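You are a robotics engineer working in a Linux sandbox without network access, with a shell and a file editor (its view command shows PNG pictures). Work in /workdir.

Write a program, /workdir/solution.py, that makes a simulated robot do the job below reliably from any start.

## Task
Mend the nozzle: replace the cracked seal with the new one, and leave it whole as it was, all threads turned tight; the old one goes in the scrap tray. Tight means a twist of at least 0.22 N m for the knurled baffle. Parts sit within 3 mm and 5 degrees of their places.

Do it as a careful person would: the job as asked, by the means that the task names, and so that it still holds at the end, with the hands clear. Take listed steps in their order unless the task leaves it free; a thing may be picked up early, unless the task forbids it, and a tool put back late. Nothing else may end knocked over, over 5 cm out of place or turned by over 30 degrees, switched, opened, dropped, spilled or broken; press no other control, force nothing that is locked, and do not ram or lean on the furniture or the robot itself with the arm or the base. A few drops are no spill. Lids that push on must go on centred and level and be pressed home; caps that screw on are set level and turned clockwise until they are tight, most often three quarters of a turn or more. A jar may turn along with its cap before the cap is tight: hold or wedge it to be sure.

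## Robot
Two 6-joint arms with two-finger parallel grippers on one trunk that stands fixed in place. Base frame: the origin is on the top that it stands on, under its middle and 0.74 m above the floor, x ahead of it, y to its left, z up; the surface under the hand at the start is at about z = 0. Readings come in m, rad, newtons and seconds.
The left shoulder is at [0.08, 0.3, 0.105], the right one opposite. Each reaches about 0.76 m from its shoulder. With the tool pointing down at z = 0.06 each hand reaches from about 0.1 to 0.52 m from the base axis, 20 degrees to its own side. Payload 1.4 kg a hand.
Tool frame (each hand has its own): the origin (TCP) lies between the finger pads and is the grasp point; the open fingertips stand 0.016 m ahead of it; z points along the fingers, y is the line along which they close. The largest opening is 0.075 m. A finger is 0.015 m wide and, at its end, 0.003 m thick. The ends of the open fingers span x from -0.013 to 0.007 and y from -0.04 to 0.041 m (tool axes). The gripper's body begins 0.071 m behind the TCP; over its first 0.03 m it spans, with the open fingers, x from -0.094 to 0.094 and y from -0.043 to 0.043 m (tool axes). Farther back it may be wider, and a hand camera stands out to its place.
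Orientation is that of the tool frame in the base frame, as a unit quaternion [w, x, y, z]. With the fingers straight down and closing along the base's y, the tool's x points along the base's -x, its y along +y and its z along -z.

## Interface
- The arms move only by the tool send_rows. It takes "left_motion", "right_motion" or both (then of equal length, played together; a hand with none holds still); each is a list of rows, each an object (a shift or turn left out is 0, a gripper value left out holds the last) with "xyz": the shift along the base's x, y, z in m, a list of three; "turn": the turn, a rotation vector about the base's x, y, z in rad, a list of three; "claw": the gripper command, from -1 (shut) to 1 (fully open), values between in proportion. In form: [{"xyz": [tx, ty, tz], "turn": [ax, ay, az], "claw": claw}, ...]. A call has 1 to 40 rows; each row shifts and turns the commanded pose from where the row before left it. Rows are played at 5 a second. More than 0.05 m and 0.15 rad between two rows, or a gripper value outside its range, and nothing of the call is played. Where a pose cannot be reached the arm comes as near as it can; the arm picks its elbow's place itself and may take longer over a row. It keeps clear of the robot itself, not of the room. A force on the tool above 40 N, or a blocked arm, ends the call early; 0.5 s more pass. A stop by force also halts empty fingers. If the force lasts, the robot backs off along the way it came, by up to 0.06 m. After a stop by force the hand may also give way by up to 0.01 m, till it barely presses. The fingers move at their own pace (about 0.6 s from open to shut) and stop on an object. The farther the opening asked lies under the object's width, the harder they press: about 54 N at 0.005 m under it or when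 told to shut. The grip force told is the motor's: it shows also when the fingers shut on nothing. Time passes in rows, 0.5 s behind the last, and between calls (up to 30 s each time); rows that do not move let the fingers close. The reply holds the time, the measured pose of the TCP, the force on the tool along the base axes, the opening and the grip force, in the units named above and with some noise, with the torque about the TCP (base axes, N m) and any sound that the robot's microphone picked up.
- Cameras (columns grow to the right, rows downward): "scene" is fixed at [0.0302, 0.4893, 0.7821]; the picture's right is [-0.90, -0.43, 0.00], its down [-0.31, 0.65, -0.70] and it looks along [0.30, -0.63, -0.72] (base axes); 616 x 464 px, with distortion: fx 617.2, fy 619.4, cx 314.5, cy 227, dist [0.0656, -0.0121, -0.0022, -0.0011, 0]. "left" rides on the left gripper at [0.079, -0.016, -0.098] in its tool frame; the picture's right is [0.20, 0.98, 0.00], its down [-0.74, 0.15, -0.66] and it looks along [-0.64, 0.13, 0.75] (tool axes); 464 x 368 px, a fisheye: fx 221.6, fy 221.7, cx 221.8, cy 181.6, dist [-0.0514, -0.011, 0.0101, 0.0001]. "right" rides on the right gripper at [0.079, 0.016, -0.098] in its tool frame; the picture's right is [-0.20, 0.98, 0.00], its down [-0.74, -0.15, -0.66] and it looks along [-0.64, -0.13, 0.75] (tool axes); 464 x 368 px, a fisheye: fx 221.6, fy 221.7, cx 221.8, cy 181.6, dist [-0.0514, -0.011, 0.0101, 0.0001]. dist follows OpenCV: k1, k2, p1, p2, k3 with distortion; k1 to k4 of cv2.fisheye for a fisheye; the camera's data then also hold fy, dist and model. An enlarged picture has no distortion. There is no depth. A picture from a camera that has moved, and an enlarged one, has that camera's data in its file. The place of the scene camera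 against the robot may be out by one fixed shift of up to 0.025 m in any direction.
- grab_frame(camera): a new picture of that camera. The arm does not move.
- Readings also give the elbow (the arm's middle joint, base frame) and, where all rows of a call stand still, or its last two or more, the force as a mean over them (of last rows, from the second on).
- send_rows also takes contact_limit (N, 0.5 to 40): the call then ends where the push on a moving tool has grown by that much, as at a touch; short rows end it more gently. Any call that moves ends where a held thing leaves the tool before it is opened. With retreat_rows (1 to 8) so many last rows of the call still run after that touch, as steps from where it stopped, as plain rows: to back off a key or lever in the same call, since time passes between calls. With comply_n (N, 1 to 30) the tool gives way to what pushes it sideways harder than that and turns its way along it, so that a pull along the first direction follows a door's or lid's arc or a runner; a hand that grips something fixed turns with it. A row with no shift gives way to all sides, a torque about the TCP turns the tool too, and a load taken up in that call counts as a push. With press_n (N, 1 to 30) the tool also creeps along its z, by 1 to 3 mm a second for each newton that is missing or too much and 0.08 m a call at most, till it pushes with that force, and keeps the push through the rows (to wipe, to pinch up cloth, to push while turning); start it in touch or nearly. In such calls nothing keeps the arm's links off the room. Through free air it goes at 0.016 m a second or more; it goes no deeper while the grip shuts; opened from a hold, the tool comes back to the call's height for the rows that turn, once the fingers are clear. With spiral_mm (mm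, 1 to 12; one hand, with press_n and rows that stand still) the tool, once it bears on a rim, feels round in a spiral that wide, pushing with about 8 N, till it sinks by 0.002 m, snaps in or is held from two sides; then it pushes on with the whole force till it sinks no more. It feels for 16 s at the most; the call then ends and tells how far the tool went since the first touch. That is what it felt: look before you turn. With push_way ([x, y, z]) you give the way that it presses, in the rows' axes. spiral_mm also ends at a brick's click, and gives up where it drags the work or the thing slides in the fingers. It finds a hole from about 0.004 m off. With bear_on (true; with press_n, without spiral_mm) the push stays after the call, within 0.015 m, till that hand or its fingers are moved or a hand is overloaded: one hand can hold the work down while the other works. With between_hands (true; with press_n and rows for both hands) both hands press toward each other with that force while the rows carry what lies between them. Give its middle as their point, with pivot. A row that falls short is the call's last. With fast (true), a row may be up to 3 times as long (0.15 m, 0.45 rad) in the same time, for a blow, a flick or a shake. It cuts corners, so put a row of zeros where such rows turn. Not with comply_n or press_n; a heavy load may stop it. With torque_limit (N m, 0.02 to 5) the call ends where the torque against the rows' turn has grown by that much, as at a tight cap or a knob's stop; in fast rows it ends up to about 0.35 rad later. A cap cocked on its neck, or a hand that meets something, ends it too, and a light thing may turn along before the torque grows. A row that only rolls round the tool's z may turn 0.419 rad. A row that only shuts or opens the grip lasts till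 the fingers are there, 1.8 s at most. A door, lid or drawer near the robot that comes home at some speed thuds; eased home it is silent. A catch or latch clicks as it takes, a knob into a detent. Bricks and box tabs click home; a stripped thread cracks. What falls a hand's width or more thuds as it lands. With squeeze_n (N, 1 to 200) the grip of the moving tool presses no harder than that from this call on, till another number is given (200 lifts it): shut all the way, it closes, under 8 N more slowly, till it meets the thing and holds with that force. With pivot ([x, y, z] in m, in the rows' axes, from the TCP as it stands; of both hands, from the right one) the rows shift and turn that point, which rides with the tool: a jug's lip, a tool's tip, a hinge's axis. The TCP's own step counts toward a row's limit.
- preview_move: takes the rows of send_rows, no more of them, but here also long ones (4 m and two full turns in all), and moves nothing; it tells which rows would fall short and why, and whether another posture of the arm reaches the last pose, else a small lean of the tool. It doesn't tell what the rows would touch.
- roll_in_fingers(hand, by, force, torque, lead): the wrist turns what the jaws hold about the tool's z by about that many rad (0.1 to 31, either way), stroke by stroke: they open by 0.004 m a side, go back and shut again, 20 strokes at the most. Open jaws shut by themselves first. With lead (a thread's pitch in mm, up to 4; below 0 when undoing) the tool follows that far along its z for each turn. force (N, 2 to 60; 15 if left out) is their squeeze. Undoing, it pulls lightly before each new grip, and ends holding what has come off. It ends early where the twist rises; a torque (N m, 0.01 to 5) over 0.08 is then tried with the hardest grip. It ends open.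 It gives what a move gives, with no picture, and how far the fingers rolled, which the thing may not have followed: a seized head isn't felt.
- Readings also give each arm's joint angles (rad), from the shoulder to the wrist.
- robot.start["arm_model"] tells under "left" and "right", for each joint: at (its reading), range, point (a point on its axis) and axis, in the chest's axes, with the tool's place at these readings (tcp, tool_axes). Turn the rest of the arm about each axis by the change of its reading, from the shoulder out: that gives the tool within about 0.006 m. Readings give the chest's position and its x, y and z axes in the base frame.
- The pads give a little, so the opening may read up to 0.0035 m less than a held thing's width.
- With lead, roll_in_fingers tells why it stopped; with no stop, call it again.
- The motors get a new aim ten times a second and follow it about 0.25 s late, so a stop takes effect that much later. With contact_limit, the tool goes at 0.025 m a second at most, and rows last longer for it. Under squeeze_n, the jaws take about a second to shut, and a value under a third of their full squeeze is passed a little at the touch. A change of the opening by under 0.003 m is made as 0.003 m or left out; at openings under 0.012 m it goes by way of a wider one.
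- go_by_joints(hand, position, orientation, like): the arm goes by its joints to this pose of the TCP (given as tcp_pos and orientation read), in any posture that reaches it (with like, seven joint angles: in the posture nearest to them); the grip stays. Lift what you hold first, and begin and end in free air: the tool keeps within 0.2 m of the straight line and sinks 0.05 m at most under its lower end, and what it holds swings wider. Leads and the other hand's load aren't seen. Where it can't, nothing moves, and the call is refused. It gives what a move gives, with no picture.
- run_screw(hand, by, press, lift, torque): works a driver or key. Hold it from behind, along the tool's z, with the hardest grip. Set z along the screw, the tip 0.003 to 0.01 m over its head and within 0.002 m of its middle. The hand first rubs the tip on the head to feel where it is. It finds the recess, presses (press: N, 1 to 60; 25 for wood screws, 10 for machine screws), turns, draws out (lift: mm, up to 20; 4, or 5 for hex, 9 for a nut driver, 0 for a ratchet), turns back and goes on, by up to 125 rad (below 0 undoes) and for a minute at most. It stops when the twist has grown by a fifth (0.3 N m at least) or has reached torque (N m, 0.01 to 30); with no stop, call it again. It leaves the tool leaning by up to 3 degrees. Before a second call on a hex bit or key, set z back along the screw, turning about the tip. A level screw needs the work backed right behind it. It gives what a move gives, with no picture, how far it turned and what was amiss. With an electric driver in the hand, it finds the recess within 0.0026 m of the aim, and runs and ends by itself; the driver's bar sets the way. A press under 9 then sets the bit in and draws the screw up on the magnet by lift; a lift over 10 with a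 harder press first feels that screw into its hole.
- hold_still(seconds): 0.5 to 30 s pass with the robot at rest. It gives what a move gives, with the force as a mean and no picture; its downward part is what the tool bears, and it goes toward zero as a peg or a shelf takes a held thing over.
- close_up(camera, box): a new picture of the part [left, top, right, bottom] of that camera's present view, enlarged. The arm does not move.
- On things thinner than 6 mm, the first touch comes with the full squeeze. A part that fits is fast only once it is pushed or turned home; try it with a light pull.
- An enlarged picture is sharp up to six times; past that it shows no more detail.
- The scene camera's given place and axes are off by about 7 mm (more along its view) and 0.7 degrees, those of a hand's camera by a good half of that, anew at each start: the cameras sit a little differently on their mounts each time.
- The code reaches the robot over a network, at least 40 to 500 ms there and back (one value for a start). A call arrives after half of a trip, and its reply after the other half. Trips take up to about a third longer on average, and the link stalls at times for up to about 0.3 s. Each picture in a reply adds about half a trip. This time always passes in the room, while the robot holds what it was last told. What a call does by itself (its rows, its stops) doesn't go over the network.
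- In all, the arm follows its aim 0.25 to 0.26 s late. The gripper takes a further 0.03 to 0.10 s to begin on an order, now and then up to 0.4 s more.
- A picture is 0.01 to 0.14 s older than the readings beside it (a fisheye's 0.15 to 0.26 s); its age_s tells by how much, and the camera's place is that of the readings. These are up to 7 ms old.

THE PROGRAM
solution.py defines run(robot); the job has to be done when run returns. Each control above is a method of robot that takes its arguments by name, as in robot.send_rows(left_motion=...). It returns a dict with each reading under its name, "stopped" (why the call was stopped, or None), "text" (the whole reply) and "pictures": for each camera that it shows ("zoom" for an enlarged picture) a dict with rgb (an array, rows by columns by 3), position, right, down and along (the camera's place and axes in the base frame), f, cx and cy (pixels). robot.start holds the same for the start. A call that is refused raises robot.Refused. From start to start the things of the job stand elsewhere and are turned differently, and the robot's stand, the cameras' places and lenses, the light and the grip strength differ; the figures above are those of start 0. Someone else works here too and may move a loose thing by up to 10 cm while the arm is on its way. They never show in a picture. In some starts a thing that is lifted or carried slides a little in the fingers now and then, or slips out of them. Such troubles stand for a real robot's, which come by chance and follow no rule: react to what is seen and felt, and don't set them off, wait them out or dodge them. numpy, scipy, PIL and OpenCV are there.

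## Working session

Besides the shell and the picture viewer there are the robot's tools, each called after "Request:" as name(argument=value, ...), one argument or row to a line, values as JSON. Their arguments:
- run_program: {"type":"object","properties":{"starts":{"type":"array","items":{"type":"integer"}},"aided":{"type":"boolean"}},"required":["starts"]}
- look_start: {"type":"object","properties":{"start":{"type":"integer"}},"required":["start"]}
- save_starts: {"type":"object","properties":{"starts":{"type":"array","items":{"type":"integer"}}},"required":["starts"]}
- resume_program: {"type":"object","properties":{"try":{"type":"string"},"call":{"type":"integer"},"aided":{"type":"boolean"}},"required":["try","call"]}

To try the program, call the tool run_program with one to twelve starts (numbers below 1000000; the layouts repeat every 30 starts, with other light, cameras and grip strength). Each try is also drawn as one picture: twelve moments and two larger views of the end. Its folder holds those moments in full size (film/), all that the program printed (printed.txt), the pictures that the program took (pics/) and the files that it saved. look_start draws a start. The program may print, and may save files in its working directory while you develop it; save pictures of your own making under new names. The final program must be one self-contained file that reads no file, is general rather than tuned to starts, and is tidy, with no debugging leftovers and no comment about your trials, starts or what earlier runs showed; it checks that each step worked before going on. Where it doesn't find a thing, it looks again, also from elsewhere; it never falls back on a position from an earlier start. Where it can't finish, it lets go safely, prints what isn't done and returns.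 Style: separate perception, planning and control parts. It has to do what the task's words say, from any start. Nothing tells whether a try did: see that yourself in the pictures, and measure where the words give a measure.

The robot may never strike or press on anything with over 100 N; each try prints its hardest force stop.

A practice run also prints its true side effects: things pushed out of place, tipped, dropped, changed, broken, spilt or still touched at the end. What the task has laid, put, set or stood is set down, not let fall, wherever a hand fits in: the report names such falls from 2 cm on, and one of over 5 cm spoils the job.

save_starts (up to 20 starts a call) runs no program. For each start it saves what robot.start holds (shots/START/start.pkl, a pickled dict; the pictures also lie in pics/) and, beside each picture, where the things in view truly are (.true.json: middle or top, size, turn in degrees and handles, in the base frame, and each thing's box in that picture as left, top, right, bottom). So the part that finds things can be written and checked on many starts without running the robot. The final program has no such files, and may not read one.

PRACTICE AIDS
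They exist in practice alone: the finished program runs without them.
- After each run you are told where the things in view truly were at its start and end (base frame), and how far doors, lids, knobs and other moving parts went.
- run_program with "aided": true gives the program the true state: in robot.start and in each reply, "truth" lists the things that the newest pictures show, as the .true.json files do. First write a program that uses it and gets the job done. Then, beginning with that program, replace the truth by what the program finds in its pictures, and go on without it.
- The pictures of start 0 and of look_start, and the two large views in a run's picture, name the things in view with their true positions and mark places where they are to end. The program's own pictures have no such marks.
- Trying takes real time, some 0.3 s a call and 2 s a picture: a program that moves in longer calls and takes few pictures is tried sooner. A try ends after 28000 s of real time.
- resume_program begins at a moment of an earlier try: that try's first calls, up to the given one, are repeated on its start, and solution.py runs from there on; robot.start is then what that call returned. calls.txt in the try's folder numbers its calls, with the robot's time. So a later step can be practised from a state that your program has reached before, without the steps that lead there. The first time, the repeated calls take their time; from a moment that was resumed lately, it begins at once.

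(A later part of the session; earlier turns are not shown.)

```bash
cd /workdir && cat src/i_eyes.py src/j_job.py; cat dev/wrap.py dev/t1.py
```

```text
# ======================================================================================
# Control, part 2: looking about
# ======================================================================================

SURE = 0.5
LOOKING_HEIGHT = 0.15
LOOKOUTS = [(0.21, 0.3, 8), (0.21, 1.1, 8), (0.21, -0.5, 8), (0.17, 0.7, 0), (0.17, -0.1, 0), (0.17, 1.35, 0),
            (0.17, -0.9, 0), (0.26, 0.7, 25), (0.26, -0.1, 25), (0.26, 1.3, 25), (0.26, -0.9, 25), (0.21, -1.6, 8)]
NOZZLE_VIEWS = [(-0.04, 0.165, 0), (-0.02, 0.16, -1), (-0.02, 0.16, 1), (-0.10, 0.10, 0), (0, 0.15, 0)]


def spread_of(across, height, tilt, turn=1e-3):
    return np.array([across, across, height, tilt, tilt, turn])


class Eyes:
    """Takes the camera where it is needed and keeps the bench up to date with what it shows."""

    def __init__(self, arm, bench, planner):
        self.arm, self.bench, self.planner = arm, bench, planner
        self.calibration, self.reach = arm.calibration, arm.reach

    def lookouts(self):
        """Wide pictures, from one lookout after another."""
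        for radius, bearing, lean in LOOKOUTS:
            self.arm.travel(self.reach.leaned(hand_at(polar(self.reach.base, radius, bearing, 0.19), bearing, lean * DEG)))
            yield self.arm.look()

    def survey(self):
        """Calibrate the arm on its own fingers and on the nozzle, and find the other things."""
        self.find_nozzle()
        self.learn_from_nozzle()
        lookouts = self.lookouts()
        views = list(itertools.islice(lookouts, 3))
        leaflet, strength = find_board(views, LEAFLET_WIDTH, LEAFLET_LEAN, self.bench.nozzle[:3, 3])
        if strength > 0.2:
            self.bench.leaflet = leaflet
        for thing in (TRAY, NEW_SEAL):
            self.find(thing, views)

    def learn_from_fingers(self):
        arm, predict = self.arm, self.calibration.fingers_seen
        view = arm.look(apply(arm.tool, np.vstack([beside(FINGER[:5], arm.opening, side) for side in (-1, 1)])), True)
        expected, spread = self.calibration.expect(predict)
        fit = fit_around(view, fingers_shape(arm.opening), view.pose @ expected, spread, 0.007, enough=0.85)
        if fit.score > SURE:
            self.calibration.learn(predict, fit)
        return fit.score > SURE

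    def find_nozzle(self):
        fingers_known = False
        for view in self.lookouts():
            fingers_known = fingers_known or self.learn_from_fingers()
            view.pose = self.arm.camera
            starts = [upright(p, yaw) for p in likely_places(view, NOZZLE, 1.0, 2) for yaw in TURNS]
            spread = spread_of(0.03, 0.015, 3 * DEG, 0.2)
            fit = best_of((Fit(view, NOZZLE.shape, start, spread, 0.012) for start in starts), 0.7)
            if fingers_known and fit and fit.score > 0.55:
                self.calibration.first_nozzle = upright(fit.place[:3, 3] * [1, 1, 0], heading(fit.place[:3, 0]))
                self.calibration.learn(self.calibration.nozzle_seen(self.arm.read, self.arm.q), fit)
                self.bench.nozzle = self.calibration.nozzle()
                return
        raise Trouble("the nozzle was not found")

    def learn_from_nozzle(self):
        good = 0
        for back, height, roll in NOZZLE_VIEWS:
            bearing = self.reach.bearing(self.bench.nozzle)
            self.arm.travel(self.reach.leaned(hand_at(polar(self.bench.nozzle[:3, 3], back, bearing, height), bearing + roll)))
            fit = self.fit_nozzle(self.nozzle_picture(), WORN_STACK, 0.008)
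            if fit.score > SURE:
                self.calibration.learn(self.calibration.nozzle_seen(self.arm.read, self.arm.q), fit)
                self.bench.nozzle, good = self.calibration.nozzle(), good + 1
        if good < 3:
            raise Trouble("the nozzle could not be measured")

    def nozzle_picture(self):
        points = [corners(self.bench.nozzle, 0.07, 0.05, 0, 0), corners(self.bench.nozzle, 0.02, 0.02, 0.1, 0.125)]
        if self.arm.load:
            points.append(self.outline_of(self.arm.load, self.arm.tool @ self.arm.held))
        return self.arm.look(np.vstack(points))

    def outline_of(self, thing, place, margin=0.0):
        return corners(place, thing.radius + margin, thing.radius + margin, 0, thing.height)

    def load_cover(self):
        return [(self.arm.load.shape, self.arm.tool @ self.arm.held)] if self.arm.load else []

    def fit_nozzle(self, view, stack, step=0.003):
        expected, spread = self.calibration.expect(self.calibration.nozzle_seen(self.arm.read, self.arm.q))
        return fit_around(view, nozzle_shape(stack), view.pose @ expected, spread, step, 2, 0.65, self.load_cover())

    def see_load(self, view=None):
        """Measure where the held part sits between the fingers."""
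        arm = self.arm
        expected = arm.tool @ arm.held
        view = view or arm.look(self.outline_of(arm.load, expected, 0.005))
        slides = sorted(itertools.product((0, -0.004, 0.004, -0.008, 0.008), repeat=2), key=np.linalg.norm)
        starts = (arm.tool @ shift(x, 0, z) @ arm.held for x, z in slides)
        fit = best_of((Fit(view, arm.load.shape, start, spread_of(0.003, 0.003, 3 * DEG)) for start in starts), 0.7)
        if fit.score < SURE:
            raise Trouble(f"the {arm.load.name} cannot be made out between the fingers")
        arm.held = inv(arm.tool) @ fit.place

    def see_nozzle(self):
        """The nozzle's place as it looks from here; a held part is measured in the same picture."""
        view = self.nozzle_picture()
        if self.arm.load:
            self.see_load(view)
        fit = self.fit_nozzle(view, self.bench.stack)
        if fit.score < 0.4:
            raise Trouble("the nozzle cannot be made out")
        return fit.place

    def on_stem(self, part):
        """Go to look at the stem: the nozzle's place, and this part's as the uppermost on it or None."""
        below = [other for other in self.bench.stack if other is not part]
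        self.arm.travel(self.reach.leaned(self.planner.on_axis(self.bench.nozzle, LOOKING_HEIGHT) @ FINGERS_DOWN))
        view = self.nozzle_picture()
        nozzle = self.fit_nozzle(view, below + [part]).place
        seat, cover = nozzle @ shift(z=part.seat), [(Shape([Lathe(STEM)]), nozzle)] * (part is not BAFFLE)
        starts = (seat @ shift(z=z) for z in np.arange(0, STUD_TOP + 0.002 - part.seat, 0.004))
        fit = best_of((Fit(view, part.shape, start, spread_of(0.001, 0.004, DEG), cover=cover) for start in starts), 0.7)
        if part is FLOW_RING and fit.score < 0.7:
            seal = Fit(view, below[-1].shape, nozzle @ shift(z=below[-1].seat), spread_of(0.001, 0.002, DEG), cover=cover)
            return nozzle, seat if seal.score < 0.35 else None
        return (nozzle, fit.place) if fit.score > SURE else (nozzle, None)

    def see(self, thing, guess, margin=0.012):
        """Measure a loose thing near this place from where the hand is. Tells whether it is there."""
        view = self.arm.look(self.outline_of(thing, guess, margin + 0.005))
        turns = np.arange(0, thing.period, 15 * DEG) if thing.period else [0]
        spread = spread_of(margin, 0.0015, 0.6 * DEG, 0.15 if thing.period else 1e-3)
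        rings = 1 if thing.period else int(np.ceil(margin / 0.007))
        fit = best_of((fit_around(view, thing.shape, guess @ upright((0, 0, 0), turn), spread, 0.007, rings,
                                  cover=self.load_cover()) for turn in turns), 0.7)
        if fit.score > SURE:
            self.bench.places[thing] = fit.place
        return fit.score > SURE

    def find(self, thing, views=()):
        """Look for a loose thing, in these pictures first, and measure its place from nearby."""
        bench = self.bench
        bench.places.pop(thing, None)
        weight = (bench.gap(TABLE + Z * 0.005) > 0.3 * thing.radius) & (np.linalg.norm(TABLE - self.reach.base, axis=-1) < 0.68)
        for view in itertools.chain(views, self.lookouts()):
            if bench.leaflet is not None:
                view.block(apply(bench.board(), [(0, y * LEAFLET_WIDTH / 2, z * LEAFLET_LENGTH)
                                                 for y, z in ((-1, 0), (1, 0), (1, 1), (-1, 1))]))
            for p in likely_places(view, thing, weight):
                guess = upright(p, heading(p - self.reach.base))
                self.arm.travel(self.planner.lookout(guess))
                if self.see(thing, guess, 0.02):
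                    return
        raise Trouble(f"the {thing.name} was not found")

    def visit(self, thing):
        """Go to see a loose thing where it was last, and look for it if it has gone."""
        if thing in self.bench.places:
            self.arm.travel(self.planner.lookout(self.bench.places[thing]))
            if self.see(thing, self.bench.places[thing]):
                return
        self.find(thing, [self.arm.look()])

    def locate(self, part):
        """Look for a part whose place is not known: on the stem, and else on the table."""
        bench = self.bench
        if part not in bench.stack and part not in bench.places:
            views = [self.arm.look()]
            if self.on_stem(part)[1] is None:
                self.find(part, views + [self.arm.look()])
            else:
                bench.stack.append(part)

# ======================================================================================
# Control, part 3: the job
# ======================================================================================

TRIES = 4
SEATED = 2 * MM
STROKE, MOST_STROKES = 1.9, 12
BINDING, TIGHT = 0.2, 0.5  # N m as the wrist reads them, its own friction of some 0.1 N m included


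class Job:
    """Takes the nozzle apart, scraps the cracked seal and builds the nozzle up with the new one."""

    def __init__(self, robot):
        self.arm, self.idle_arm = Arm(robot, "right"), Arm(robot, "left")
        self.reach = self.arm.reach
        self.bench = Bench([self.arm.chain.base, self.idle_arm.chain.base])
        self.planner = Planner(self.reach, self.bench, self.arm.may_go)
        self.eyes = Eyes(self.arm, self.bench, self.planner)
        self.steps = [("make room for the working arm", self.make_room, None),
                      ("find the things", self.eyes.survey, None),
                      ("bring the new seal within easy reach", self.bring_near, NEW_SEAL),
                      *((f"take off the {part.name}", self.put_aside, part) for part in WORN_STACK[:0:-1]),
                      ("put the cracked seal in the scrap tray", self.scrap, OLD_SEAL),
                      *((f"put on the {part.name}", self.put_on, part) for part in MENDED_STACK),
                      ("turn the baffle tight", self.tighten, BAFFLE),
                      ("see that the cracked seal is still in the tray", self.scrap, OLD_SEAL)]

    def run(self):
        """Work through the steps; one that does not work is begun again from what is seen then."""
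        while self.steps:
            name, step, part = self.steps[0]
            for attempt in range(TRIES):
                try:
                    if attempt:
                        self.get_clear(part)
                    step(part) if part else step()
                    break
                except Trouble as trouble:
                    print(f"Trying to {name}: {trouble}.")
            else:
                raise Trouble(f"no way was found to {name}")
            self.steps.pop(0)

    def get_clear(self, part):
        arm = self.arm
        if arm.load and arm.load in self.bench.stack or part and not arm.load:
            arm.open(part.opening)
        arm.rise(max(LOOKING_HEIGHT - arm.tool[2, 3], 0.002))

    def withdraw(self):
        """Set down what is still held, and draw the hand back from the work."""
        arm = self.arm
        self.get_clear(arm.load)
        if arm.load:
            self.set_down(arm.load, self.planner.parking(arm.load, arm.held))
        arm.travel(self.reach.leaned(hand_at(polar(self.reach.base, 0.2, 0, 0.19), 0)))

    # ---- the steps

    def make_room(self):
        """Draw the idle hand in close to its shoulder, and swing it round to the side."""
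        arm = self.idle_arm
        places = [(0.17, bearing) for bearing in np.linspace(0, 1.6, 9)] + [(0.22, 1.6)]
        path = [hand_at(polar(arm.chain.base, radius, bearing, 0.14), bearing) for radius, bearing in places]
        try:
            arm.follow(path, stride=0.02)
        except Trouble as trouble:
            print(f"The idle arm stays where it has got to: {trouble}.")

    def bring_near(self, part):
        if not self.arm.load:
            self.eyes.locate(part)
        if self.arm.load or tilt_of(self.planner.grasp(part) @ FINGERS_DOWN) > 4 * DEG:
            self.put_aside(part)

    def put_aside(self, part):
        self.take(part)
        self.set_down(part, self.planner.parking(part, self.arm.held))

    def scrap(self, part):
        arm, bench = self.arm, self.bench
        if not arm.load:
            self.eyes.visit(TRAY)
            if part in bench.places and not self.eyes.see(part, bench.places[part]):
                del bench.places[part]
            self.eyes.locate(part)
        if not bench.in_tray(part):
            self.take(part)
            self.eyes.visit(TRAY)
            self.set_down(part, self.planner.scrapping(part, arm.held))
            if not (self.eyes.see(TRAY, bench.places[TRAY]) and bench.in_tray(part)):
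                raise Trouble(f"the {part.name} is not in the tray")

    def put_on(self, part):
        if not self.arm.load:
            self.eyes.locate(part)
        if part not in self.bench.stack or not self.is_seated(part, part.thread):
            self.take(part)
            if tilt_of(FINGERS_DOWN @ self.arm.held) > 7 * DEG:
                self.put_aside(part)
                self.take(part)
            self.slide_on(part)
            if not self.is_seated(part, part.thread):
                raise Trouble(f"the {part.name} is not on its seat")

    def tighten(self, part):
        """Screw the baffle down stroke by stroke till it binds, and then turn it tight."""
        arm = self.arm
        self.put_on(part)
        nozzle, foot = self.reach_for(part)
        for _ in range(MOST_STROKES):
            self.grip_for_stroke(part, nozzle, foot, STROKE)
            free = arm.follow(self.stroke(part, nozzle, foot, STROKE, -STROKE), torque_limit=BINDING)
            show(arm, "stroke", nozzle[:3, 3])
            turned = STROKE - wrap(yaw_of_hand(arm.tool) - self.reach.bearing(nozzle))
            foot = max(foot - PITCH * turned / (2 * np.pi), part.seat)
            arm.open(part.opening)
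            if (not free or foot == part.seat) and self.nip_up(part, nozzle, foot):
                break
        else:
            raise Trouble(f"the {part.name} does not go tight")
        if not self.is_seated(part):
            self.put_aside(part)
            raise Trouble(f"the {part.name} went tight above its seat")

    def nip_up(self, part, nozzle, foot):
        """Turn the baffle on in small steps. Tells whether the twist twice in a row was enough."""
        arm, twists = self.arm, [0.0]
        self.grip_for_stroke(part, nozzle, foot, 0.4, squeeze=45)
        while len(twists) < 20 and min(twists[-2:]) < TIGHT and (len(twists) < 8 or twists[-1] > BINDING):
            arm.follow([arm.tool @ pose(rot(Z * 0.04))])
            twists.append(arm.torque[2])
        note("   twists", np.array(twists))
        arm.open(part.opening)
        return min(twists[-2:]) >= TIGHT

    # ---- work at the nozzle

    def look_at_stem(self, part):
        """The nozzle's place and how high the part's foot stands on it, or None if it is not there."""
        nozzle, place = self.eyes.on_stem(part)
        if place is None:
            self.bench.stack.remove(part)
            raise Trouble(f"the {part.name} is not on the stem")
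        return nozzle, (inv(nozzle) @ place)[2, 3]

    def is_seated(self, part, unscrewed=0.0):
        _, foot = self.look_at_stem(part)
        return foot < part.seat + unscrewed + SEATED

    def reach_for(self, part):
        """Bring the open fingers down round the uppermost part on the stem."""
        arm = self.arm
        arm.open(part.opening)
        nozzle, foot = self.look_at_stem(part)
        foot = max(foot, part.seat)
        arm.follow([self.reach.leaned(grasp_on(part, self.planner.on_axis(nozzle, foot + part.height + 0.004)))], stride=0.015)
        nozzle = self.eyes.see_nozzle()
        if arm.lower(grasp_on(part, self.planner.on_axis(nozzle, foot))) > 4 * MM:
            raise Trouble(f"the fingers do not get round the {part.name}")
        return nozzle, foot

    def take_off(self, part):
        arm = self.arm
        nozzle, foot = self.reach_for(part)
        if part.thread:
            self.unscrew(part, nozzle, foot)
        else:
            arm.settle(grasp_on(part, self.planner.on_axis(nozzle, foot)))
            arm.grip(part, self.planner.on_axis(nozzle, foot))
        self.bench.stack.remove(part)
        arm.rise(STUD_TOP + 0.008 - (arm.tool @ arm.held)[2, 3])

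    def stroke(self, part, nozzle, foot, first, last):
        """The hand's poses as it turns the baffle from one roll to another and follows the thread."""
        return [grasp_on(part, self.planner.on_axis(nozzle, foot + PITCH * (roll - first) / (2 * np.pi)), roll)
                for roll in np.linspace(first, last, 3)[1:]]

    def grip_for_stroke(self, part, nozzle, foot, roll, squeeze=None):
        arm, place = self.arm, self.planner.on_axis(nozzle, foot)
        arm.follow([grasp_on(part, place), grasp_on(part, place, roll)], swing=0.3, fast=True)
        arm.settle(grasp_on(part, place, roll))
        arm.grip(part, place @ upright((0, 0, 0), roll), squeeze)

    def unscrew(self, part, nozzle, foot):
        """Turn the baffle back stroke by stroke, till it follows a light pull."""
        arm = self.arm
        for _ in range(MOST_STROKES):
            self.grip_for_stroke(part, nozzle, foot, -STROKE)
            path = self.stroke(part, nozzle, foot, -STROKE, STROKE)
            arm.follow(path)
            show(arm, "stroke", nozzle[:3, 3])
            foot = min(foot + PITCH * STROKE / np.pi, part.seat + part.thread)
            if foot > part.seat + 0.8 * part.thread:
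                before = arm.tool[2, 3]
                arm.follow([shift(z=0.006) @ arm.tool], stride=0.002, contact_limit=10)
                show(arm, "pull", nozzle[:3, 3])
                if arm.tool[2, 3] - before > 3 * MM:
                    return
                arm.follow(path[-1:])
            arm.open(part.opening)
        raise Trouble(f"the {part.name} does not come off")

    def over_stem(self, nozzle, foot):
        """The tool's pose that has the held part on the stem's axis, turned as it was if that can be."""
        place = self.planner.on_axis(nozzle, foot)
        roll = yaw_of_hand(inv(self.arm.held))
        return self.reach.leaned(place @ upright((0, 0, 0), -roll if abs(roll) > 65 * DEG else 0) @ inv(self.arm.held))

    def slide_on(self, part):
        """Thread the held part on to the stem, lower it to its seat and let go."""
        arm = self.arm
        mouth = STUD_TOP if part.thread else STEM_TOP
        arm.travel(self.over_stem(self.bench.nozzle, STUD_TOP + 0.008))
        nozzle = self.eyes.see_nozzle()
        arm.settle(self.over_stem(nozzle, mouth + 0.005))
        nozzle = self.eyes.see_nozzle()
        arm.settle(self.over_stem(nozzle, mouth + 0.003))
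        bottom = part.seat + part.thread
        for foot in (max(mouth - 0.01, bottom), bottom):
            short = arm.lower(self.over_stem(nozzle, foot - 1.5 * MM))
            show(arm, "lower", nozzle[:3, 3])
            if short > 1.5 * MM + SEATED:
                raise Trouble(f"the {part.name} catches on the stem")
        arm.open(part.opening)
        self.bench.stack.append(part)
        arm.rise(LOOKING_HEIGHT - arm.tool[2, 3])

    # ---- work on the table

    def take(self, part):
        """Get a part into the fingers, from wherever it is, and measure how it sits there."""
        if not self.arm.load:
            self.eyes.locate(part)
            self.take_off(part) if part in self.bench.stack else self.pick_up(part)
        self.eyes.see_load()

    def pick_up(self, part):
        arm, bench = self.arm, self.bench
        arm.open(part.opening)
        arm.travel(self.reach.leaned(shift(z=0.07) @ self.planner.grasp(part)))
        for height in (part.height + 0.008, 0):
            if not self.eyes.see(part, bench.places[part]):
                del bench.places[part]
                raise Trouble(f"the {part.name} is no longer where it was")
            grasp = self.planner.grasp(part)
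            if height:
                arm.follow([self.reach.leaned(shift(z=height) @ grasp)], stride=0.015)
        arm.settle(self.reach.leaned(shift(z=part.height + 0.003) @ grasp), within=1.5 * MM)
        if arm.lower(grasp) > 4 * MM:
            raise Trouble(f"the fingers do not get round the {part.name}")
        arm.settle(grasp, within=1 * MM)
        arm.grip(part, bench.places.pop(part))
        arm.rise(0.04)

    def set_down(self, part, goal):
        """Lower the held part till it stands where this pose of the tool puts it, and let go."""
        arm = self.arm
        arm.travel(self.reach.leaned(shift(z=0.05) @ goal))
        arm.follow([self.reach.leaned(shift(z=0.035) @ goal)])
        if arm.lower(shift(z=-1.5 * MM) @ goal) > 8 * MM:
            self.bench.barred.append((goal @ arm.held)[:3, 3])
            raise Trouble(f"something is in the way of the {part.name}")
        place = upright([*(arm.tool @ arm.held)[:2, 3], max((goal @ arm.held)[2, 3], 0)], heading((arm.tool @ arm.held)[:3, 0]))
        arm.open(part.opening)
        self.bench.places[part] = place
        arm.rise(0.05)
        if not self.eyes.see(part, place):
            del self.bench.places[part]
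            raise Trouble(f"the {part.name} is not where it was set down")


def run(robot):
    job = Job(robot)
    try:
        job.run()
        print("The nozzle is mended.")
    except (Trouble, robot.Refused) as trouble:
        print(f"Stopped: {trouble}. Not done: {'; '.join(name for name, _, _ in job.steps)}.")
    try:
        job.withdraw()
    except (Trouble, robot.Refused) as trouble:
        print(f"The hand could not be drawn back: {trouble}.")


# ---------------------------------------------------------------- development only
import pickle, time, traceback, sys
np.set_printoptions(precision=2,suppress=True,linewidth=200)
FITS=[]; LOG=open('dev.txt','w'); TRUTH={}; CLOCK=[0,0]; JOB=[]; LIMIT=[1100]
def note(*a):
    LOG.write(f"[{CLOCK[0]:3d} {CLOCK[1]:6.1f}] "+' '.join(str(x) for x in a)+'\n'); LOG.flush()
def dump(): pickle.dump(FITS,open('log.pkl','wb'))
def extra(r): return [l for l in r['text'].split('\n') if l and not l.startswith(('left_','right_','chest','time_s','right joints','left joints','truth'))]
def show(a,tag='',ref=None):
    T=a.tool; p=T[:3,3] if ref is None else T[:3,3]-ref
    note(f"{tag:10s} p{(p*1000).round(1)} tilt{(T[:2,2]/DEG).round(1)} yaw {yaw_of_hand(T)/DEG:.1f} f{a.force} tq{a.torque} gap {a.opening*1000:.1f} gf {a.reply[a.side+'_grasp_force']}",*[e[:400] for e in extra(a.reply)])
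def true_of(name):
    t=TRUTH.get(name)
    return t and f"true{(np.array([*t['centre'][:2],t['foot_top_z'][0]])*1000).round()} yaw {t['yaw']} tilt {t['tilt']}"
def brief(T): return f"{(T[:3,3]*1000).round(1)} tilt{(T[:2,2]/DEG).round(1)} yaw {heading(T[:3,0])/DEG:.0f}"
class Spy:
    def __init__(s,r): s.r=r; s.start=r.start; s.Refused=r.Refused
    def __getattr__(s,k):
        f=getattr(s.r,k)
        def g(**kw):
            if CLOCK[1]>LIMIT[0]: raise RuntimeError('dev time limit')
            r=f(**kw); CLOCK[0]+=1; CLOCK[1]=r.get('time_s',CLOCK[1])
            if k in('grab_frame','close_up'):
                TRUTH.update({t['name']:t for t in r.get('truth') or [] if 'centre' in t})
            elif k=='preview_move':
                if 'fall short' in r['text']: note('   preview',r['text'][28:90])
            elif extra(r) and not r['stopped']: note('   text',[e[:160] for e in extra(r)])
            elif r['stopped']: note('   stop',k,{a:b for a,b in kw.items() if 'motion' not in a},[e[:60] for e in extra(r)],'z',r['right_tcp_pos'][2],'f',r['right_force'],'gap',r['right_finger_gap'])
            return r
        return g
def spy(cls,name,after):
    f=getattr(cls,name)
    def g(self,*a,**k):
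        r=f(self,*a,**k); after(self,r,*a,**k); return r
    setattr(cls,name,g)
def announce(cls,name):
    f=getattr(cls,name)
    def g(self,*a,**k):
        note('==',name,*[x.name for x in a if isinstance(x,Thing)])
        try: return f(self,*a,**k)
        except Trouble as e: note('!!',name,e); raise
    setattr(cls,name,g)
def on_look(a,v,*x,**k):
    v.entry=dict(tag=sys._getframe(2).f_code.co_name+'/'+sys._getframe(3).f_code.co_name,call=CLOCK[0],pic={**v.lens,'rgb':cv2.imencode('.png',v.rgb)[1]},blocked=np.packbits(v.blocked),cam=v.pose,tool=a.tool,gap=a.opening,read=a.read,q=a.q,held=a.held if a.load else None,load=a.load and a.load.name,fits=[],truth=dict(TRUTH),n=len(FITS))
    FITS.append(v.entry)
spy(Arm,'look',on_look)
_init=Fit.__init__
def init(self,view,shape,*a,**k): _init(self,view,shape,*a,**k); self.view=view; self.shape=shape
Fit.__init__=init
_best=best_of
def best_of(fits,enough):
    b=_best(fits,enough)
    if b is not None and sys._getframe(2).f_code.co_name!='<genexpr>' and hasattr(b.view,'entry'):
        name=next((t.name for t in WORN_STACK+[NEW_SEAL,TRAY] if t.shape is b.shape),'nozzle' if b.shape.lathes else 'fingers')
        b.view.entry['fits'].append(dict(uv=b.uv,shown=b.shown,support=b.support,place=b.place,score=b.score,name=name))
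        note(f"   fit #{b.view.entry['n']} {name} {b.score:.2f}",brief(b.place),true_of(name) or '')
    return b
for n in ('put_aside','scrap','put_on','tighten','take_off','pick_up','set_down','slide_on','get_clear','unscrew','withdraw'): announce(Job,n)
for n in ('find',): announce(Eyes,n)
spy(Arm,'grip',lambda a,r,*x,**k:show(a,'grip'))
spy(Arm,'lower',lambda a,r,*x,**k:show(a,f'short {r*1000:.1f}'))
spy(Eyes,'see_load',lambda e,r,*x:note('   held',brief(FINGERS_DOWN@e.arm.held)))
spy(Eyes,'survey',lambda e,r:note('   dq',e.calibration.state[:6]/DEG,'nozzle',brief(e.bench.nozzle),true_of('flow ring'),'leaflet',e.bench.leaflet is not None and brief(e.bench.leaflet),true_of('leaflet')))
_jinit=Job.__init__
def jinit(self,r): _jinit(self,r); JOB.append(self)
Job.__init__=jinit
_run=run
def after_job(job): pass
def run(robot):
    t=time.process_time()
    try: _run(Spy(robot)); after_job(JOB[0])
    except Exception: print(traceback.format_exc()[-900:])
    finally: dump(); print(f'calls {CLOCK[0]} pics {len(FITS)} sim {CLOCK[1]:.0f} cpu {time.process_time()-t:.0f}')
def after_job(job):
    if job.steps: return
    LIMIT[0]+=300
    a=job.arm; part=BAFFLE; nozzle,foot=job.reach_for(part)
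    job.grip_for_stroke(part,nozzle,foot,-0.3,50); tw=[]
    for k in range(16):
        a.follow([a.tool@pose(rot(-Z*0.03))]); tw.append(-a.torque[2])
    print('breakaway',np.array(tw))
    a.open(.06); a.rise(.03)
```

```bash
cd /workdir && ls runs | tail -14; cat runs/020_start25/printed.txt; grep -n "" runs/020_start25/dev.txt | cut -c1-230 | sed -n '/!!/,$p' | head -90
```

```text
018_start0
019_start0
020_start1
020_start10
020_start11
020_start14
020_start17
020_start19
020_start2
020_start25
020_start28
020_start3
020_start5
020_start9
Trying to put on the knurled baffle: the knurled baffle is not between the fingers.
Trying to put on the knurled baffle: the knurled baffle is no longer where it was.
Trying to put on the knurled baffle: the knurled baffle is no longer where it was.
Trying to put on the knurled baffle: the knurled baffle is no longer where it was.
Stopped: no way was found to put on the knurled baffle. Not done: put on the knurled baffle; turn the baffle tight; see that the cracked seal is still in the tray.
calls 346 pics 92 sim 587 cpu 87
190:[268  456.8] !! slide_on the knurled baffle is not between the fingers
191:[268  456.8] !! put_on the knurled baffle is not between the fingers
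192:[268  456.8] == get_clear knurled baffle
193:[270  459.0] == put_on knurled baffle
194:[273  462.4]    fit #64 nozzle 0.52 [ 317.4 -128.1   -0.3] tilt[-0.2  0. ] yaw -46 
195:[273  462.4]    fit #64 knurled baffle 0.18 [ 317.3 -127.5  101.1] tilt[0.5 0.5] yaw -46 true[266. -52.   0.] yaw 176.0 tilt 180
196:[274  462.4] == find knurled baffle
197:[277  468.0]    fit #66 knurled baffle 0.50 [268.3 -47.7   4.1] tilt[0.2 0.3] yaw 50 true[266. -52.   0.] yaw 176.0 tilt 180
198:[280  471.4]    fit #67 knurled baffle 0.50 [269.4 -48.5   4. ] tilt[0.2 0.3] yaw 50 true[266. -52.   0.] yaw 176.0 tilt 180
199:[285  480.1]    fit #69 knurled baffle 0.53 [267.6 -48.6   3.4] tilt[0.3 0.5] yaw 50 true[266. -52.   0.] yaw 176.0 tilt 180
200:[285  480.1] == pick_up knurled baffle
201:[289  486.1]    fit #70 knurled baffle 0.50 [270.5 -44.7   4. ] tilt[-0.1  0.2] yaw 50 true[266. -52.   0.] yaw 176.0 tilt 180
202:[292  489.4]    fit #71 knurled baffle 0.44 [269.2 -47.7   3.5] tilt[0.1 0.2] yaw 50 true[266. -52.   0.] yaw 176.0 tilt 180
203:[292  489.4] !! pick_up the knurled baffle is no longer where it was
204:[292  489.4] !! put_on the knurled baffle is no longer where it was
205:[292  489.4] == get_clear knurled baffle
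206:[294  495.1] == put_on knurled baffle
207:[297  498.8]    fit #73 nozzle 0.51 [ 318.3 -128.3    0.1] tilt[-0.4 -0. ] yaw -46 
208:[297  498.8]    fit #73 knurled baffle 0.18 [ 318.2 -128.3  101.2] tilt[ 0.5 -0. ] yaw -46 true[266. -52.   0.] yaw 176.0 tilt 180
209:[298  498.8] == find knurled baffle
210:[301  504.7]    fit #75 knurled baffle 0.50 [268.9 -47.4   3.9] tilt[0.2 0.3] yaw 50 true[266. -52.   0.] yaw 176.0 tilt 180
211:[301  504.7] == pick_up knurled baffle
212:[305  513.9]    fit #76 knurled baffle 0.64 [269.  -45.3   3.9] tilt[ 0.2 -0.7] yaw 50 true[266. -52.   0.] yaw 176.0 tilt 180
213:[308  520.2]    fit #77 knurled baffle 0.45 [266.3 -47.1   3.7] tilt[ 0.6 -0.3] yaw 50 true[266. -52.   0.] yaw 176.0 tilt 180
214:[308  520.2] !! pick_up the knurled baffle is no longer where it was
215:[308  520.2] !! put_on the knurled baffle is no longer where it was
216:[308  520.2] == get_clear knurled baffle
217:[310  526.4] == put_on knurled baffle
218:[313  529.7]    fit #79 nozzle 0.51 [ 317.7 -128.    -0. ] tilt[-0.3 -0.1] yaw -46 
219:[313  529.7]    fit #79 knurled baffle 0.16 [ 317.9 -128.1  101.4] tilt[0.4 0. ] yaw -46 true[266. -52.   0.] yaw 176.0 tilt 180
220:[314  529.7] == find knurled baffle
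221:[317  535.0]    fit #81 knurled baffle 0.47 [269.5 -48.1   4.1] tilt[0.3 0.2] yaw 50 true[266. -52.   0.] yaw 176.0 tilt 180
222:[320  538.1]    fit #82 knurled baffle 0.47 [269.1 -48.2   3.8] tilt[0.2 0.4] yaw 50 true[266. -52.   0.] yaw 176.0 tilt 180
223:[325  546.5]    fit #84 knurled baffle 0.50 [267.  -48.3   3.6] tilt[0.3 0.5] yaw 50 true[266. -52.   0.] yaw 176.0 tilt 180
224:[328  550.2]    fit #85 knurled baffle 0.16 [265.9 -53.6   0.1] tilt[ 0. -0.] yaw 49 true[266. -52.   0.] yaw 176.0 tilt 180
225:[333  556.6]    fit #87 knurled baffle 0.47 [267.8 -49.    3.4] tilt[0.3 0.4] yaw 50 true[266. -52.   0.] yaw 176.0 tilt 180
226:[340  570.3]    fit #90 knurled baffle 0.53 [269.3 -46.9   3.6] tilt[0.3 0.4] yaw 49 true[266. -52.   0.] yaw 176.0 tilt 180
227:[340  570.3] == pick_up knurled baffle
228:[344  576.6]    fit #91 knurled baffle 0.49 [270.3 -45.9   4. ] tilt[-0.1  0.4] yaw 49 true[266. -52.   0.] yaw 176.0 tilt 180
229:[344  576.6] !! pick_up the knurled baffle is no longer where it was
230:[344  576.6] !! put_on the knurled baffle is no longer where it was
231:[344  576.6] == withdraw
232:[344  576.6] == get_clear
```

```bash
cd /workdir && for d in runs/020_*; do echo $d; grep -h "twists" $d/dev.txt | cut -c1-220; grep -h breakaway $d/printed.txt; grep -hi "sound\|crack\|click\|thud" $d/dev.txt | grep -v "cracked seal" | cut -c1-200 | head -3; done
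```

```text
runs/020_start1
[332  631.3]    twists [0.   0.23 0.38 0.27 0.09 0.18 0.44 0.63 0.76]
breakaway [0.14 0.43 0.68 0.68 0.61 0.54 0.49 0.4  0.41 0.36 0.35 0.28 0.3  0.26 0.21 0.2 ]
runs/020_start10
[354  655.0]    twists [0.   0.18 0.47 0.43 0.31 0.27 0.12 0.16]
[369  675.9]    twists [0.   0.15 0.45 0.43 0.31 0.24 0.1  0.13]
[386  699.0]    twists [0.   0.24 0.49 0.39 0.33 0.24 0.19 0.05]
[402  720.5]    twists [0.   0.2  0.52 0.43 0.39 0.27 0.19 0.09]
[420  744.5]    twists [0.   0.26 0.49 0.43 0.38 0.34 0.22 0.08]
[435  765.3]    twists [0.   0.2  0.51 0.48 0.42 0.35 0.2  0.13]
[460  798.8]    twists [0.   0.25 0.47 0.44 0.38 0.33 0.22 0.08]
[475  819.0]    twists [0.   0.17 0.5  0.41 0.38 0.29 0.22 0.11]
[495  844.5]    twists [0.   0.23 0.4  0.39 0.44 0.49 0.46 0.43 0.47 0.41 0.31 0.25 0.16]
[508  862.9]    twists [0.   0.2  0.48 0.84 0.84]
breakaway [0.1  0.3  0.39 0.32 0.21 0.09 0.2  0.44 0.51 0.65 0.81 0.94 1.05 1.03 0.92 0.82]
runs/020_start11
runs/020_start14
[357  664.9]    twists [0.   0.19 0.56 0.47 0.41 0.29 0.16 0.18]
[376  690.5]    twists [0.   0.27 0.5  0.49 0.39 0.34 0.23 0.27 0.44 0.59 0.75]
breakaway [0.07 0.44 0.7  0.73 0.65 0.63 0.53 0.5  0.43 0.37 0.32 0.34 0.28 0.23 0.2  0.21]
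runs/020_start17
[341  621.4]    twists [0.   0.24 0.61 0.81]
breakaway [0.04 0.27 0.55 0.5  0.4  0.31 0.14 0.17 0.35 0.47 0.62 0.76 0.88 0.95 0.81 0.83]
runs/020_start19
[379  716.8]    twists [0.   0.21 0.58 0.82]
breakaway [0.1  0.3  0.38 0.38 0.31 0.26 0.09 0.22 0.42 0.52 0.69 0.7  0.63 0.48 0.48 0.49]
runs/020_start2
[365  669.2]    twists [0.   0.34 0.7  0.82]
breakaway [0.19 0.32 0.49 0.55 0.46 0.36 0.3  0.13 0.14 0.37 0.52 0.57 0.71 0.67 0.59 0.54]
runs/020_start25
runs/020_start28
[375  654.9]    twists [0.   0.22 0.49 0.66 0.56]
breakaway [0.14 0.42 0.58 0.59 0.56 0.48 0.39 0.3  0.23 0.09 0.26 0.44 0.56 0.69 0.6  0.57]
runs/020_start3
[374  689.4]    twists [0.   0.26 0.47 0.4  0.17 0.28 0.46 0.5  0.55]
breakaway [0.08 0.39 0.49 0.48 0.43 0.35 0.35 0.32 0.29 0.24 0.22 0.21 0.2  0.18 0.14 0.16]
runs/020_start5
[373  710.4]    twists [0.   0.21 0.53 0.65]
breakaway [0.13 0.35 0.53 0.5  0.42 0.39 0.35 0.24 0.07 0.12 0.32 0.45 0.56 0.69 0.61 0.56]
runs/020_start9
[358  694.5]    twists [0.   0.18 0.46 0.4  0.31 0.03 0.15 0.37 0.56 0.72]
breakaway [0.15 0.43 0.59 0.81 0.67 0.7  0.56 0.49 0.43 0.41 0.38 0.36 0.3  0.25 0.29 0.25]
```

```bash
cd /workdir && grep -n "" runs/020_start11/dev.txt | cut -c1-215 | grep -B12 -A14 -m1 '!!'; for s in 5 19; do echo; echo S$s; cut -c1-215 runs/020_start$s/dev.txt | grep -B7 -m1 'get round'; done
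```

```text
113:[194  372.6]    fit #39 nozzle 0.73 [278.6 -63.1  -0.4] tilt[0.1 0. ] yaw -90 
114:[197  377.4] short 1.1  p[280.9 -61.7 110.9] tilt[1.8 0.3] yaw 47.0 f[3.3 2.7 1. ] tq[0.   0.08 0.05] gap 44.3 gf 10.2
115:[197  377.4] lower      p[  2.3   1.4 111.2] tilt[1.8 0.3] yaw 47.0 f[3.3 2.7 1. ] tq[0.   0.08 0.05] gap 44.3 gf 10.2
116:[198  380.6] short 2.7  p[279.8 -61.7  54.5] tilt[1.9 0.1] yaw 47.0 f[ 1.6 -0.6  6. ] tq[-0.11  0.1   0.08] gap 44.3 gf 10.0
117:[198  380.6] lower      p[ 1.2  1.4 54.8] tilt[1.9 0.1] yaw 47.0 f[ 1.6 -0.6  6. ] tq[-0.11  0.1   0.08] gap 44.3 gf 10.0
118:[202  386.7]    fit #40 nozzle 0.74 [280.2 -63.9  -1.2] tilt[0.1 0. ] yaw -90 
119:[202  386.7]    fit #40 new seal 0.82 [279.7 -64.5  36.5] tilt[ 0.1 -0.1] yaw -90 true[280. -65.  36.] yaw -16.0 tilt 0
120:[202  386.7] == put_on flow ring
121:[202  386.7] == pick_up flow ring
122:[206  392.7]    fit #41 flow ring 0.59 [169.5  25.7   0.1] tilt[ 0.1 -0.7] yaw 72 true[169.  19.   0.] yaw -66.0 tilt 0
123:[209  396.0]    fit #42 flow ring 0.51 [168.3  23.7  -0.2] tilt[ 0.2 -0.8] yaw 72 true[169.  19.   0.] yaw -66.0 tilt 0
124:[213  401.6] short 4.0  p[168.2  22.5  21.8] tilt[-0.  1.] yaw 71.5 f[0.2 1.1 2.2] tq[-0.02 -0.01 -0.05] gap 70.4 gf 0.1
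125:[213  401.6] !! pick_up the fingers do not get round the flow ring
126:[213  401.6] !! put_on the fingers do not get round the flow ring
127:[213  401.6] == get_clear flow ring
128:[215  406.9] == put_on flow ring
129:[215  406.9] == pick_up flow ring
130:[219  409.7]    fit #43 flow ring 0.58 [169.9  26.6  -0.3] tilt[ 0.  -1.1] yaw 72 true[169.  19.   0.] yaw -66.0 tilt 0
131:[222  413.5]    fit #44 flow ring 0.49 [167.9  23.4  -0.2] tilt[ 0.3 -1. ] yaw 72 true[169.  19.   0.] yaw -66.0 tilt 0
132:[222  413.5] !! pick_up the flow ring is no longer where it was
133:[222  413.5] !! put_on the flow ring is no longer where it was
134:[222  413.5] == get_clear flow ring
135:[224  419.8] == put_on flow ring
136:[227  424.0]    fit #46 nozzle 0.61 [280.4 -62.1  -0.9] tilt[-0.1 -0.1] yaw -90 
137:[227  424.0]    fit #46 flow ring 0.25 [279.9 -63.   89.1] tilt[-0.4  0.1] yaw -90 true[169.  19.   0.] yaw -66.0 tilt 0
138:[228  424.0] == find flow ring
139:[231  431.2]    fit #48 flow ring 0.64 [167.1  21.6   0.2] tilt[ 0.1 -0.1] yaw 72 true[169.  19.   0.] yaw -66.0 tilt 0

S5
[ 26   57.6]    fit #11 new seal 0.86 [259.7 131.    3.5] tilt[-0.2 -0.7] yaw 65 true[262. 130.   0.] yaw 153.0 tilt 0
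[ 26   57.6]    dq [-0.    0.15  0.33  0.65 -2.31  0.12] nozzle [ 228.6 -117.4    0.4] tilt[0. 0.] yaw -89 true[ 230. -115.   47.] yaw -90.0 tilt 0 leaflet [449.1 -61.9   0.4] tilt[0. 0.] yaw 11 true[542. -44.   0.]
[ 27   57.6] == put_aside new seal
[ 27   57.6] == pick_up new seal
[ 31   62.3]    fit #12 new seal 0.85 [257.5 131.    4.5] tilt[-0.1 -0.8] yaw 65 true[262. 130.   0.] yaw 153.0 tilt 0
[ 34   65.2]    fit #13 new seal 0.85 [255.2 131.6   4.8] tilt[-0.1 -0.7] yaw 65 true[262. 130.   0.] yaw 153.0 tilt 0
[ 40   72.4] short 4.7  p[254.5 131.5  27.6] tilt[2.3 5.5] yaw 64.5 f[-0.9  0.4  1.7] tq[-0.04  0.    0.02] gap 62.9 gf 0.1
[ 40   72.4] !! pick_up the fingers do not get round the new seal

S19
[158  323.0]    fit #33 cracked seal 0.89 [ 233.4 -354.4    4.5] tilt[-0.  0.] yaw 0 true[ 235. -355.    4.] yaw -137.0 tilt 0
[159  323.0]    fit #34 scrap tray 0.71 [ 232.9 -354.8   -0.4] tilt[-0.5 -0.3] yaw 90 true[ 235. -355.    0.] yaw -90.0 tilt 0
[159  323.0] == put_on new seal
[159  323.0] == pick_up new seal
[163  331.0]    fit #35 new seal 0.83 [381.6 -92.3  -4.2] tilt[-0.2 -0.3] yaw 33 true[379. -94.   0.] yaw 168.0 tilt 0
[166  333.7]    fit #36 new seal 0.84 [380.1 -94.   -3.9] tilt[-0.2 -0.2] yaw 33 true[379. -94.   0.] yaw 168.0 tilt 0
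[171  339.5] short 4.9  p[378.3 -95.5  19. ] tilt[0.  0.1] yaw 33.2 f[-0.9 -1.2  2.7] tq[-0.03  0.04 -0.04] gap 63.2 gf 0.0
[171  339.5] !! pick_up the fingers do not get round the new seal
```

```bash
cd /workdir && for s in 3 9 10; do echo; echo S$s; cut -c1-200 runs/020_start$s/dev.txt | grep -B9 -m1 'catches'; done; echo S9;  cut -c1-200 runs/020_start9/dev.txt | grep -B5 'set_down something'; echo S17;  cut -c1-200 runs/020_start17/dev.txt | grep -B6 -A6 'not on its seat'
```

```text
S3
[181  363.2]    held [  0.4   0.  -16.6] tilt[-0.1 -0.1] yaw 0
[181  363.2]    fit #43 nozzle 0.84 [ 314.4 -131.5   -0.6] tilt[-0.1  0. ] yaw -45 
[183  364.9]    fit #44 new seal 0.84 [ 314.5 -132.3  108.5] tilt[0.3 0.5] yaw 34 true[ 316. -132.  109.] yaw -42.0 tilt 0
[183  364.9]    held [  0.3   0.  -16.6] tilt[ 0.1 -0.1] yaw 0
[183  364.9]    fit #44 nozzle 0.85 [ 313.1 -131.1   -0.5] tilt[-0. -0.] yaw -45 
[185  367.7] short -0.1 p[ 312.7 -130.7  108.5] tilt[ 0.2 -0.1] yaw 33.7 f[3.8 3.  1.5] tq[-0.03  0.03  0.06] gap 43.2 gf 14.6
[185  367.7] lower      p[ -0.3   0.4 109. ] tilt[ 0.2 -0.1] yaw 33.7 f[3.8 3.  1.5] tq[-0.03  0.03  0.06] gap 43.2 gf 14.6
[186  371.0] short 3.8  p[ 311.6 -132.1   54.4] tilt[0.2 0.2] yaw 33.3 f[3.9 3.  8.4] tq[-0.05  0.12 -0.06] gap 43.2 gf 14.8
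[186  371.0] lower      p[-1.5 -1.  54.9] tilt[0.2 0.2] yaw 33.3 f[3.9 3.  8.4] tq[-0.05  0.12 -0.06] gap 43.2 gf 14.8
[186  371.0] !! slide_on the new seal catches on the stem

S9
[180  364.9]    held [ -0.8   0.  -16.7] tilt[-0.4 -0.1] yaw 0
[180  364.9]    fit #40 nozzle 0.77 [ 230.9 -118.1    3.1] tilt[-0.3 -0.3] yaw -89 
[183  367.9]    fit #41 new seal 0.75 [ 230.9 -117.7  112.4] tilt[ 0.6 -0.3] yaw 47 true[ 231. -114.  109.] yaw 99.0 tilt 0
[183  367.9]    held [ -1.    0.1 -16.7] tilt[ 0.4 -0.5] yaw 0
[183  367.9]    fit #41 nozzle 0.82 [ 230.4 -118.5    3.4] tilt[-0.3 -0.2] yaw -89 
[185  371.0] short -1.2 p[ 229.9 -118.9  111.4] tilt[ 0.7 -0.2] yaw 46.5 f[3.  3.6 1.8] tq[ 0.    0.06 -0.03] gap 44.2 gf 7.5
[185  371.0] lower      p[ -0.4  -0.4 108.1] tilt[ 0.7 -0.2] yaw 46.5 f[3.  3.6 1.8] tq[ 0.    0.06 -0.03] gap 44.2 gf 7.5
[186  374.4] short 3.6  p[ 229.8 -118.4   58.2] tilt[0.9 0.3] yaw 46.2 f[-0.5  2.1  7.8] tq[-0.03 -0.03 -0.01] gap 44.2 gf 7.8
[186  374.4] lower      p[-0.6  0.1 54.9] tilt[0.9 0.3] yaw 46.2 f[-0.5  2.1  7.8] tq[-0.03 -0.03 -0.01] gap 44.2 gf 7.8
[186  374.4] !! slide_on the new seal catches on the stem

S10
[214  402.3]    held [  0.8   0.  -16.6] tilt[ 0.1 -0.1] yaw 0
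[214  402.3]    fit #48 nozzle 0.78 [282.2 -63.   -0.3] tilt[-0.3 -0.1] yaw -90 
[219  407.2]    fit #49 flow ring 0.90 [281.6 -62.9 108. ] tilt[-0.3  0. ] yaw 47 true[280. -64. 108.] yaw -90.0 tilt 0
[219  407.2]    held [  0.8  -0.  -16.7] tilt[0.1 0. ] yaw 0
[219  407.2]    fit #49 nozzle 0.77 [281.6 -63.8   1.1] tilt[-0.3 -0.1] yaw -90 
[220  409.0] short -0.2 p[280.5 -64.9 110.1] tilt[0.3 0.1] yaw 46.4 f[4.1 5.4 1.1] tq[-0.03  0.05 -0.02] gap 49.9 gf 16.3
[220  409.0] lower      p[ -1.1  -1.1 109. ] tilt[0.3 0.1] yaw 46.4 f[4.1 5.4 1.1] tq[-0.03  0.05 -0.02] gap 49.9 gf 16.3
[221  411.9] short 3.8  p[280.3 -64.6  67.1] tilt[0.7 0.2] yaw 46.5 f[0.8 0.6 1.5] tq[ 0.02  0.05 -0.08] gap 49.9 gf 16.4
[221  411.9] lower      p[-1.4 -0.8 66. ] tilt[0.7 0.2] yaw 46.5 f[0.8 0.6 1.5] tq[ 0.02  0.05 -0.08] gap 49.9 gf 16.4
[221  411.9] !! slide_on the flow ring catches on the stem
S9
[ 68  167.0]    held [  0.2   0.1 -17.5] tilt[ 0.4 -0.7] yaw -1
[ 69  167.0] == set_down knurled baffle
[ 72  177.8]    stop send_rows {'fast': False, 'contact_limit': 12} ['stopped in row 9 (right hand): the force on the tool changed'] z 0.0268 f [-3.4, -6.2, -1.2] gap 0.0356
[ 73  179.2]    stop send_rows {'fast': False, 'contact_limit': 12} ['stopped in row 3 (right hand): the force on the tool changed'] z 0.0269 f [1.1, 3.2, 3.1] gap 0.0356
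[ 73  179.2] short 9.5  p[226.8  10.9  25.5] tilt[0.5 0.2] yaw 61.7 f[1.1 3.2 3.1] tq[ 0.06 -0.02 -0.01] gap 35.6 gf 29.0 stopped in row 3 (right hand): the force on the tool changed by as much as was
[ 73  179.2] !! set_down something is in the way of the knurled baffle
--
[ 75  183.9]    held [  0.2   0.2 -17.3] tilt[-0.  -0.9] yaw -1
[ 76  183.9] == set_down knurled baffle
[ 79  191.3]    stop send_rows {'fast': False, 'contact_limit': 12} ['stopped in row 8 (right hand): the force on the tool changed'] z 0.0301 f [-1.7, -3.6, -1.4] gap 0.0356
[ 80  192.7]    stop send_rows {'fast': False, 'contact_limit': 12} ['stopped in row 3 (right hand): the force on the tool changed'] z 0.0298 f [-2.8, -5.8, -1.2] gap 0.0356
[ 80  192.7] short 12.6 p[119.8  34.4  28.3] tilt[ 0.7 -0. ] yaw 79.6 f[-2.8 -5.8 -1.2] tq[-0.04  0.   -0.07] gap 35.6 gf 29.0 stopped in row 3 (right hand): the force on the tool changed by as much a
[ 80  192.7] !! set_down something is in the way of the knurled baffle
S17
[180  343.9] short 0.1  p[ 313.  -129.1  109.2] tilt[1.3 0.8] yaw 33.8 f[5.  3.4 0.8] tq[ 0.01  0.06 -0.01] gap 44.4 gf 8.0
[180  343.9] lower      p[ -0.5   0.4 109.5] tilt[1.3 0.8] yaw 33.8 f[5.  3.4 0.8] tq[ 0.01  0.06 -0.01] gap 44.4 gf 8.0
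[181  347.2] short 3.4  p[ 313.2 -129.8   54.5] tilt[1.3 0.7] yaw 33.8 f[ 0.  -0.6  4.3] tq[-0.08  0.05 -0.11] gap 44.4 gf 8.9
[181  347.2] lower      p[-0.4 -0.3 54.9] tilt[1.3 0.7] yaw 33.8 f[ 0.  -0.6  4.3] tq[-0.08  0.05 -0.11] gap 44.4 gf 8.9
[185  353.7]    fit #40 nozzle 0.77 [ 314.3 -130.5   -0.5] tilt[ 0.  -0.1] yaw -44 
[185  353.7]    fit #40 new seal 0.91 [ 313.5 -130.4   37.6] tilt[-0.4 -0.1] yaw -44 true[ 314. -130.   36.] yaw -178.0 tilt 0
[185  353.7] !! put_on the new seal is not on its seat
[185  353.7] == get_clear new seal
[187  355.7] == put_on new seal
[189  357.1]    fit #41 nozzle 0.76 [ 313.7 -128.7   -0.7] tilt[-0.  -0.1] yaw -44 
[189  357.1]    fit #41 new seal 0.90 [ 312.8 -128.6   37.2] tilt[-0.3 -0.2] yaw -44 true[ 314. -130.   36.] yaw -178.0 tilt 0
[189  357.1] == put_on flow ring
[189  357.1] == pick_up flow ring
```

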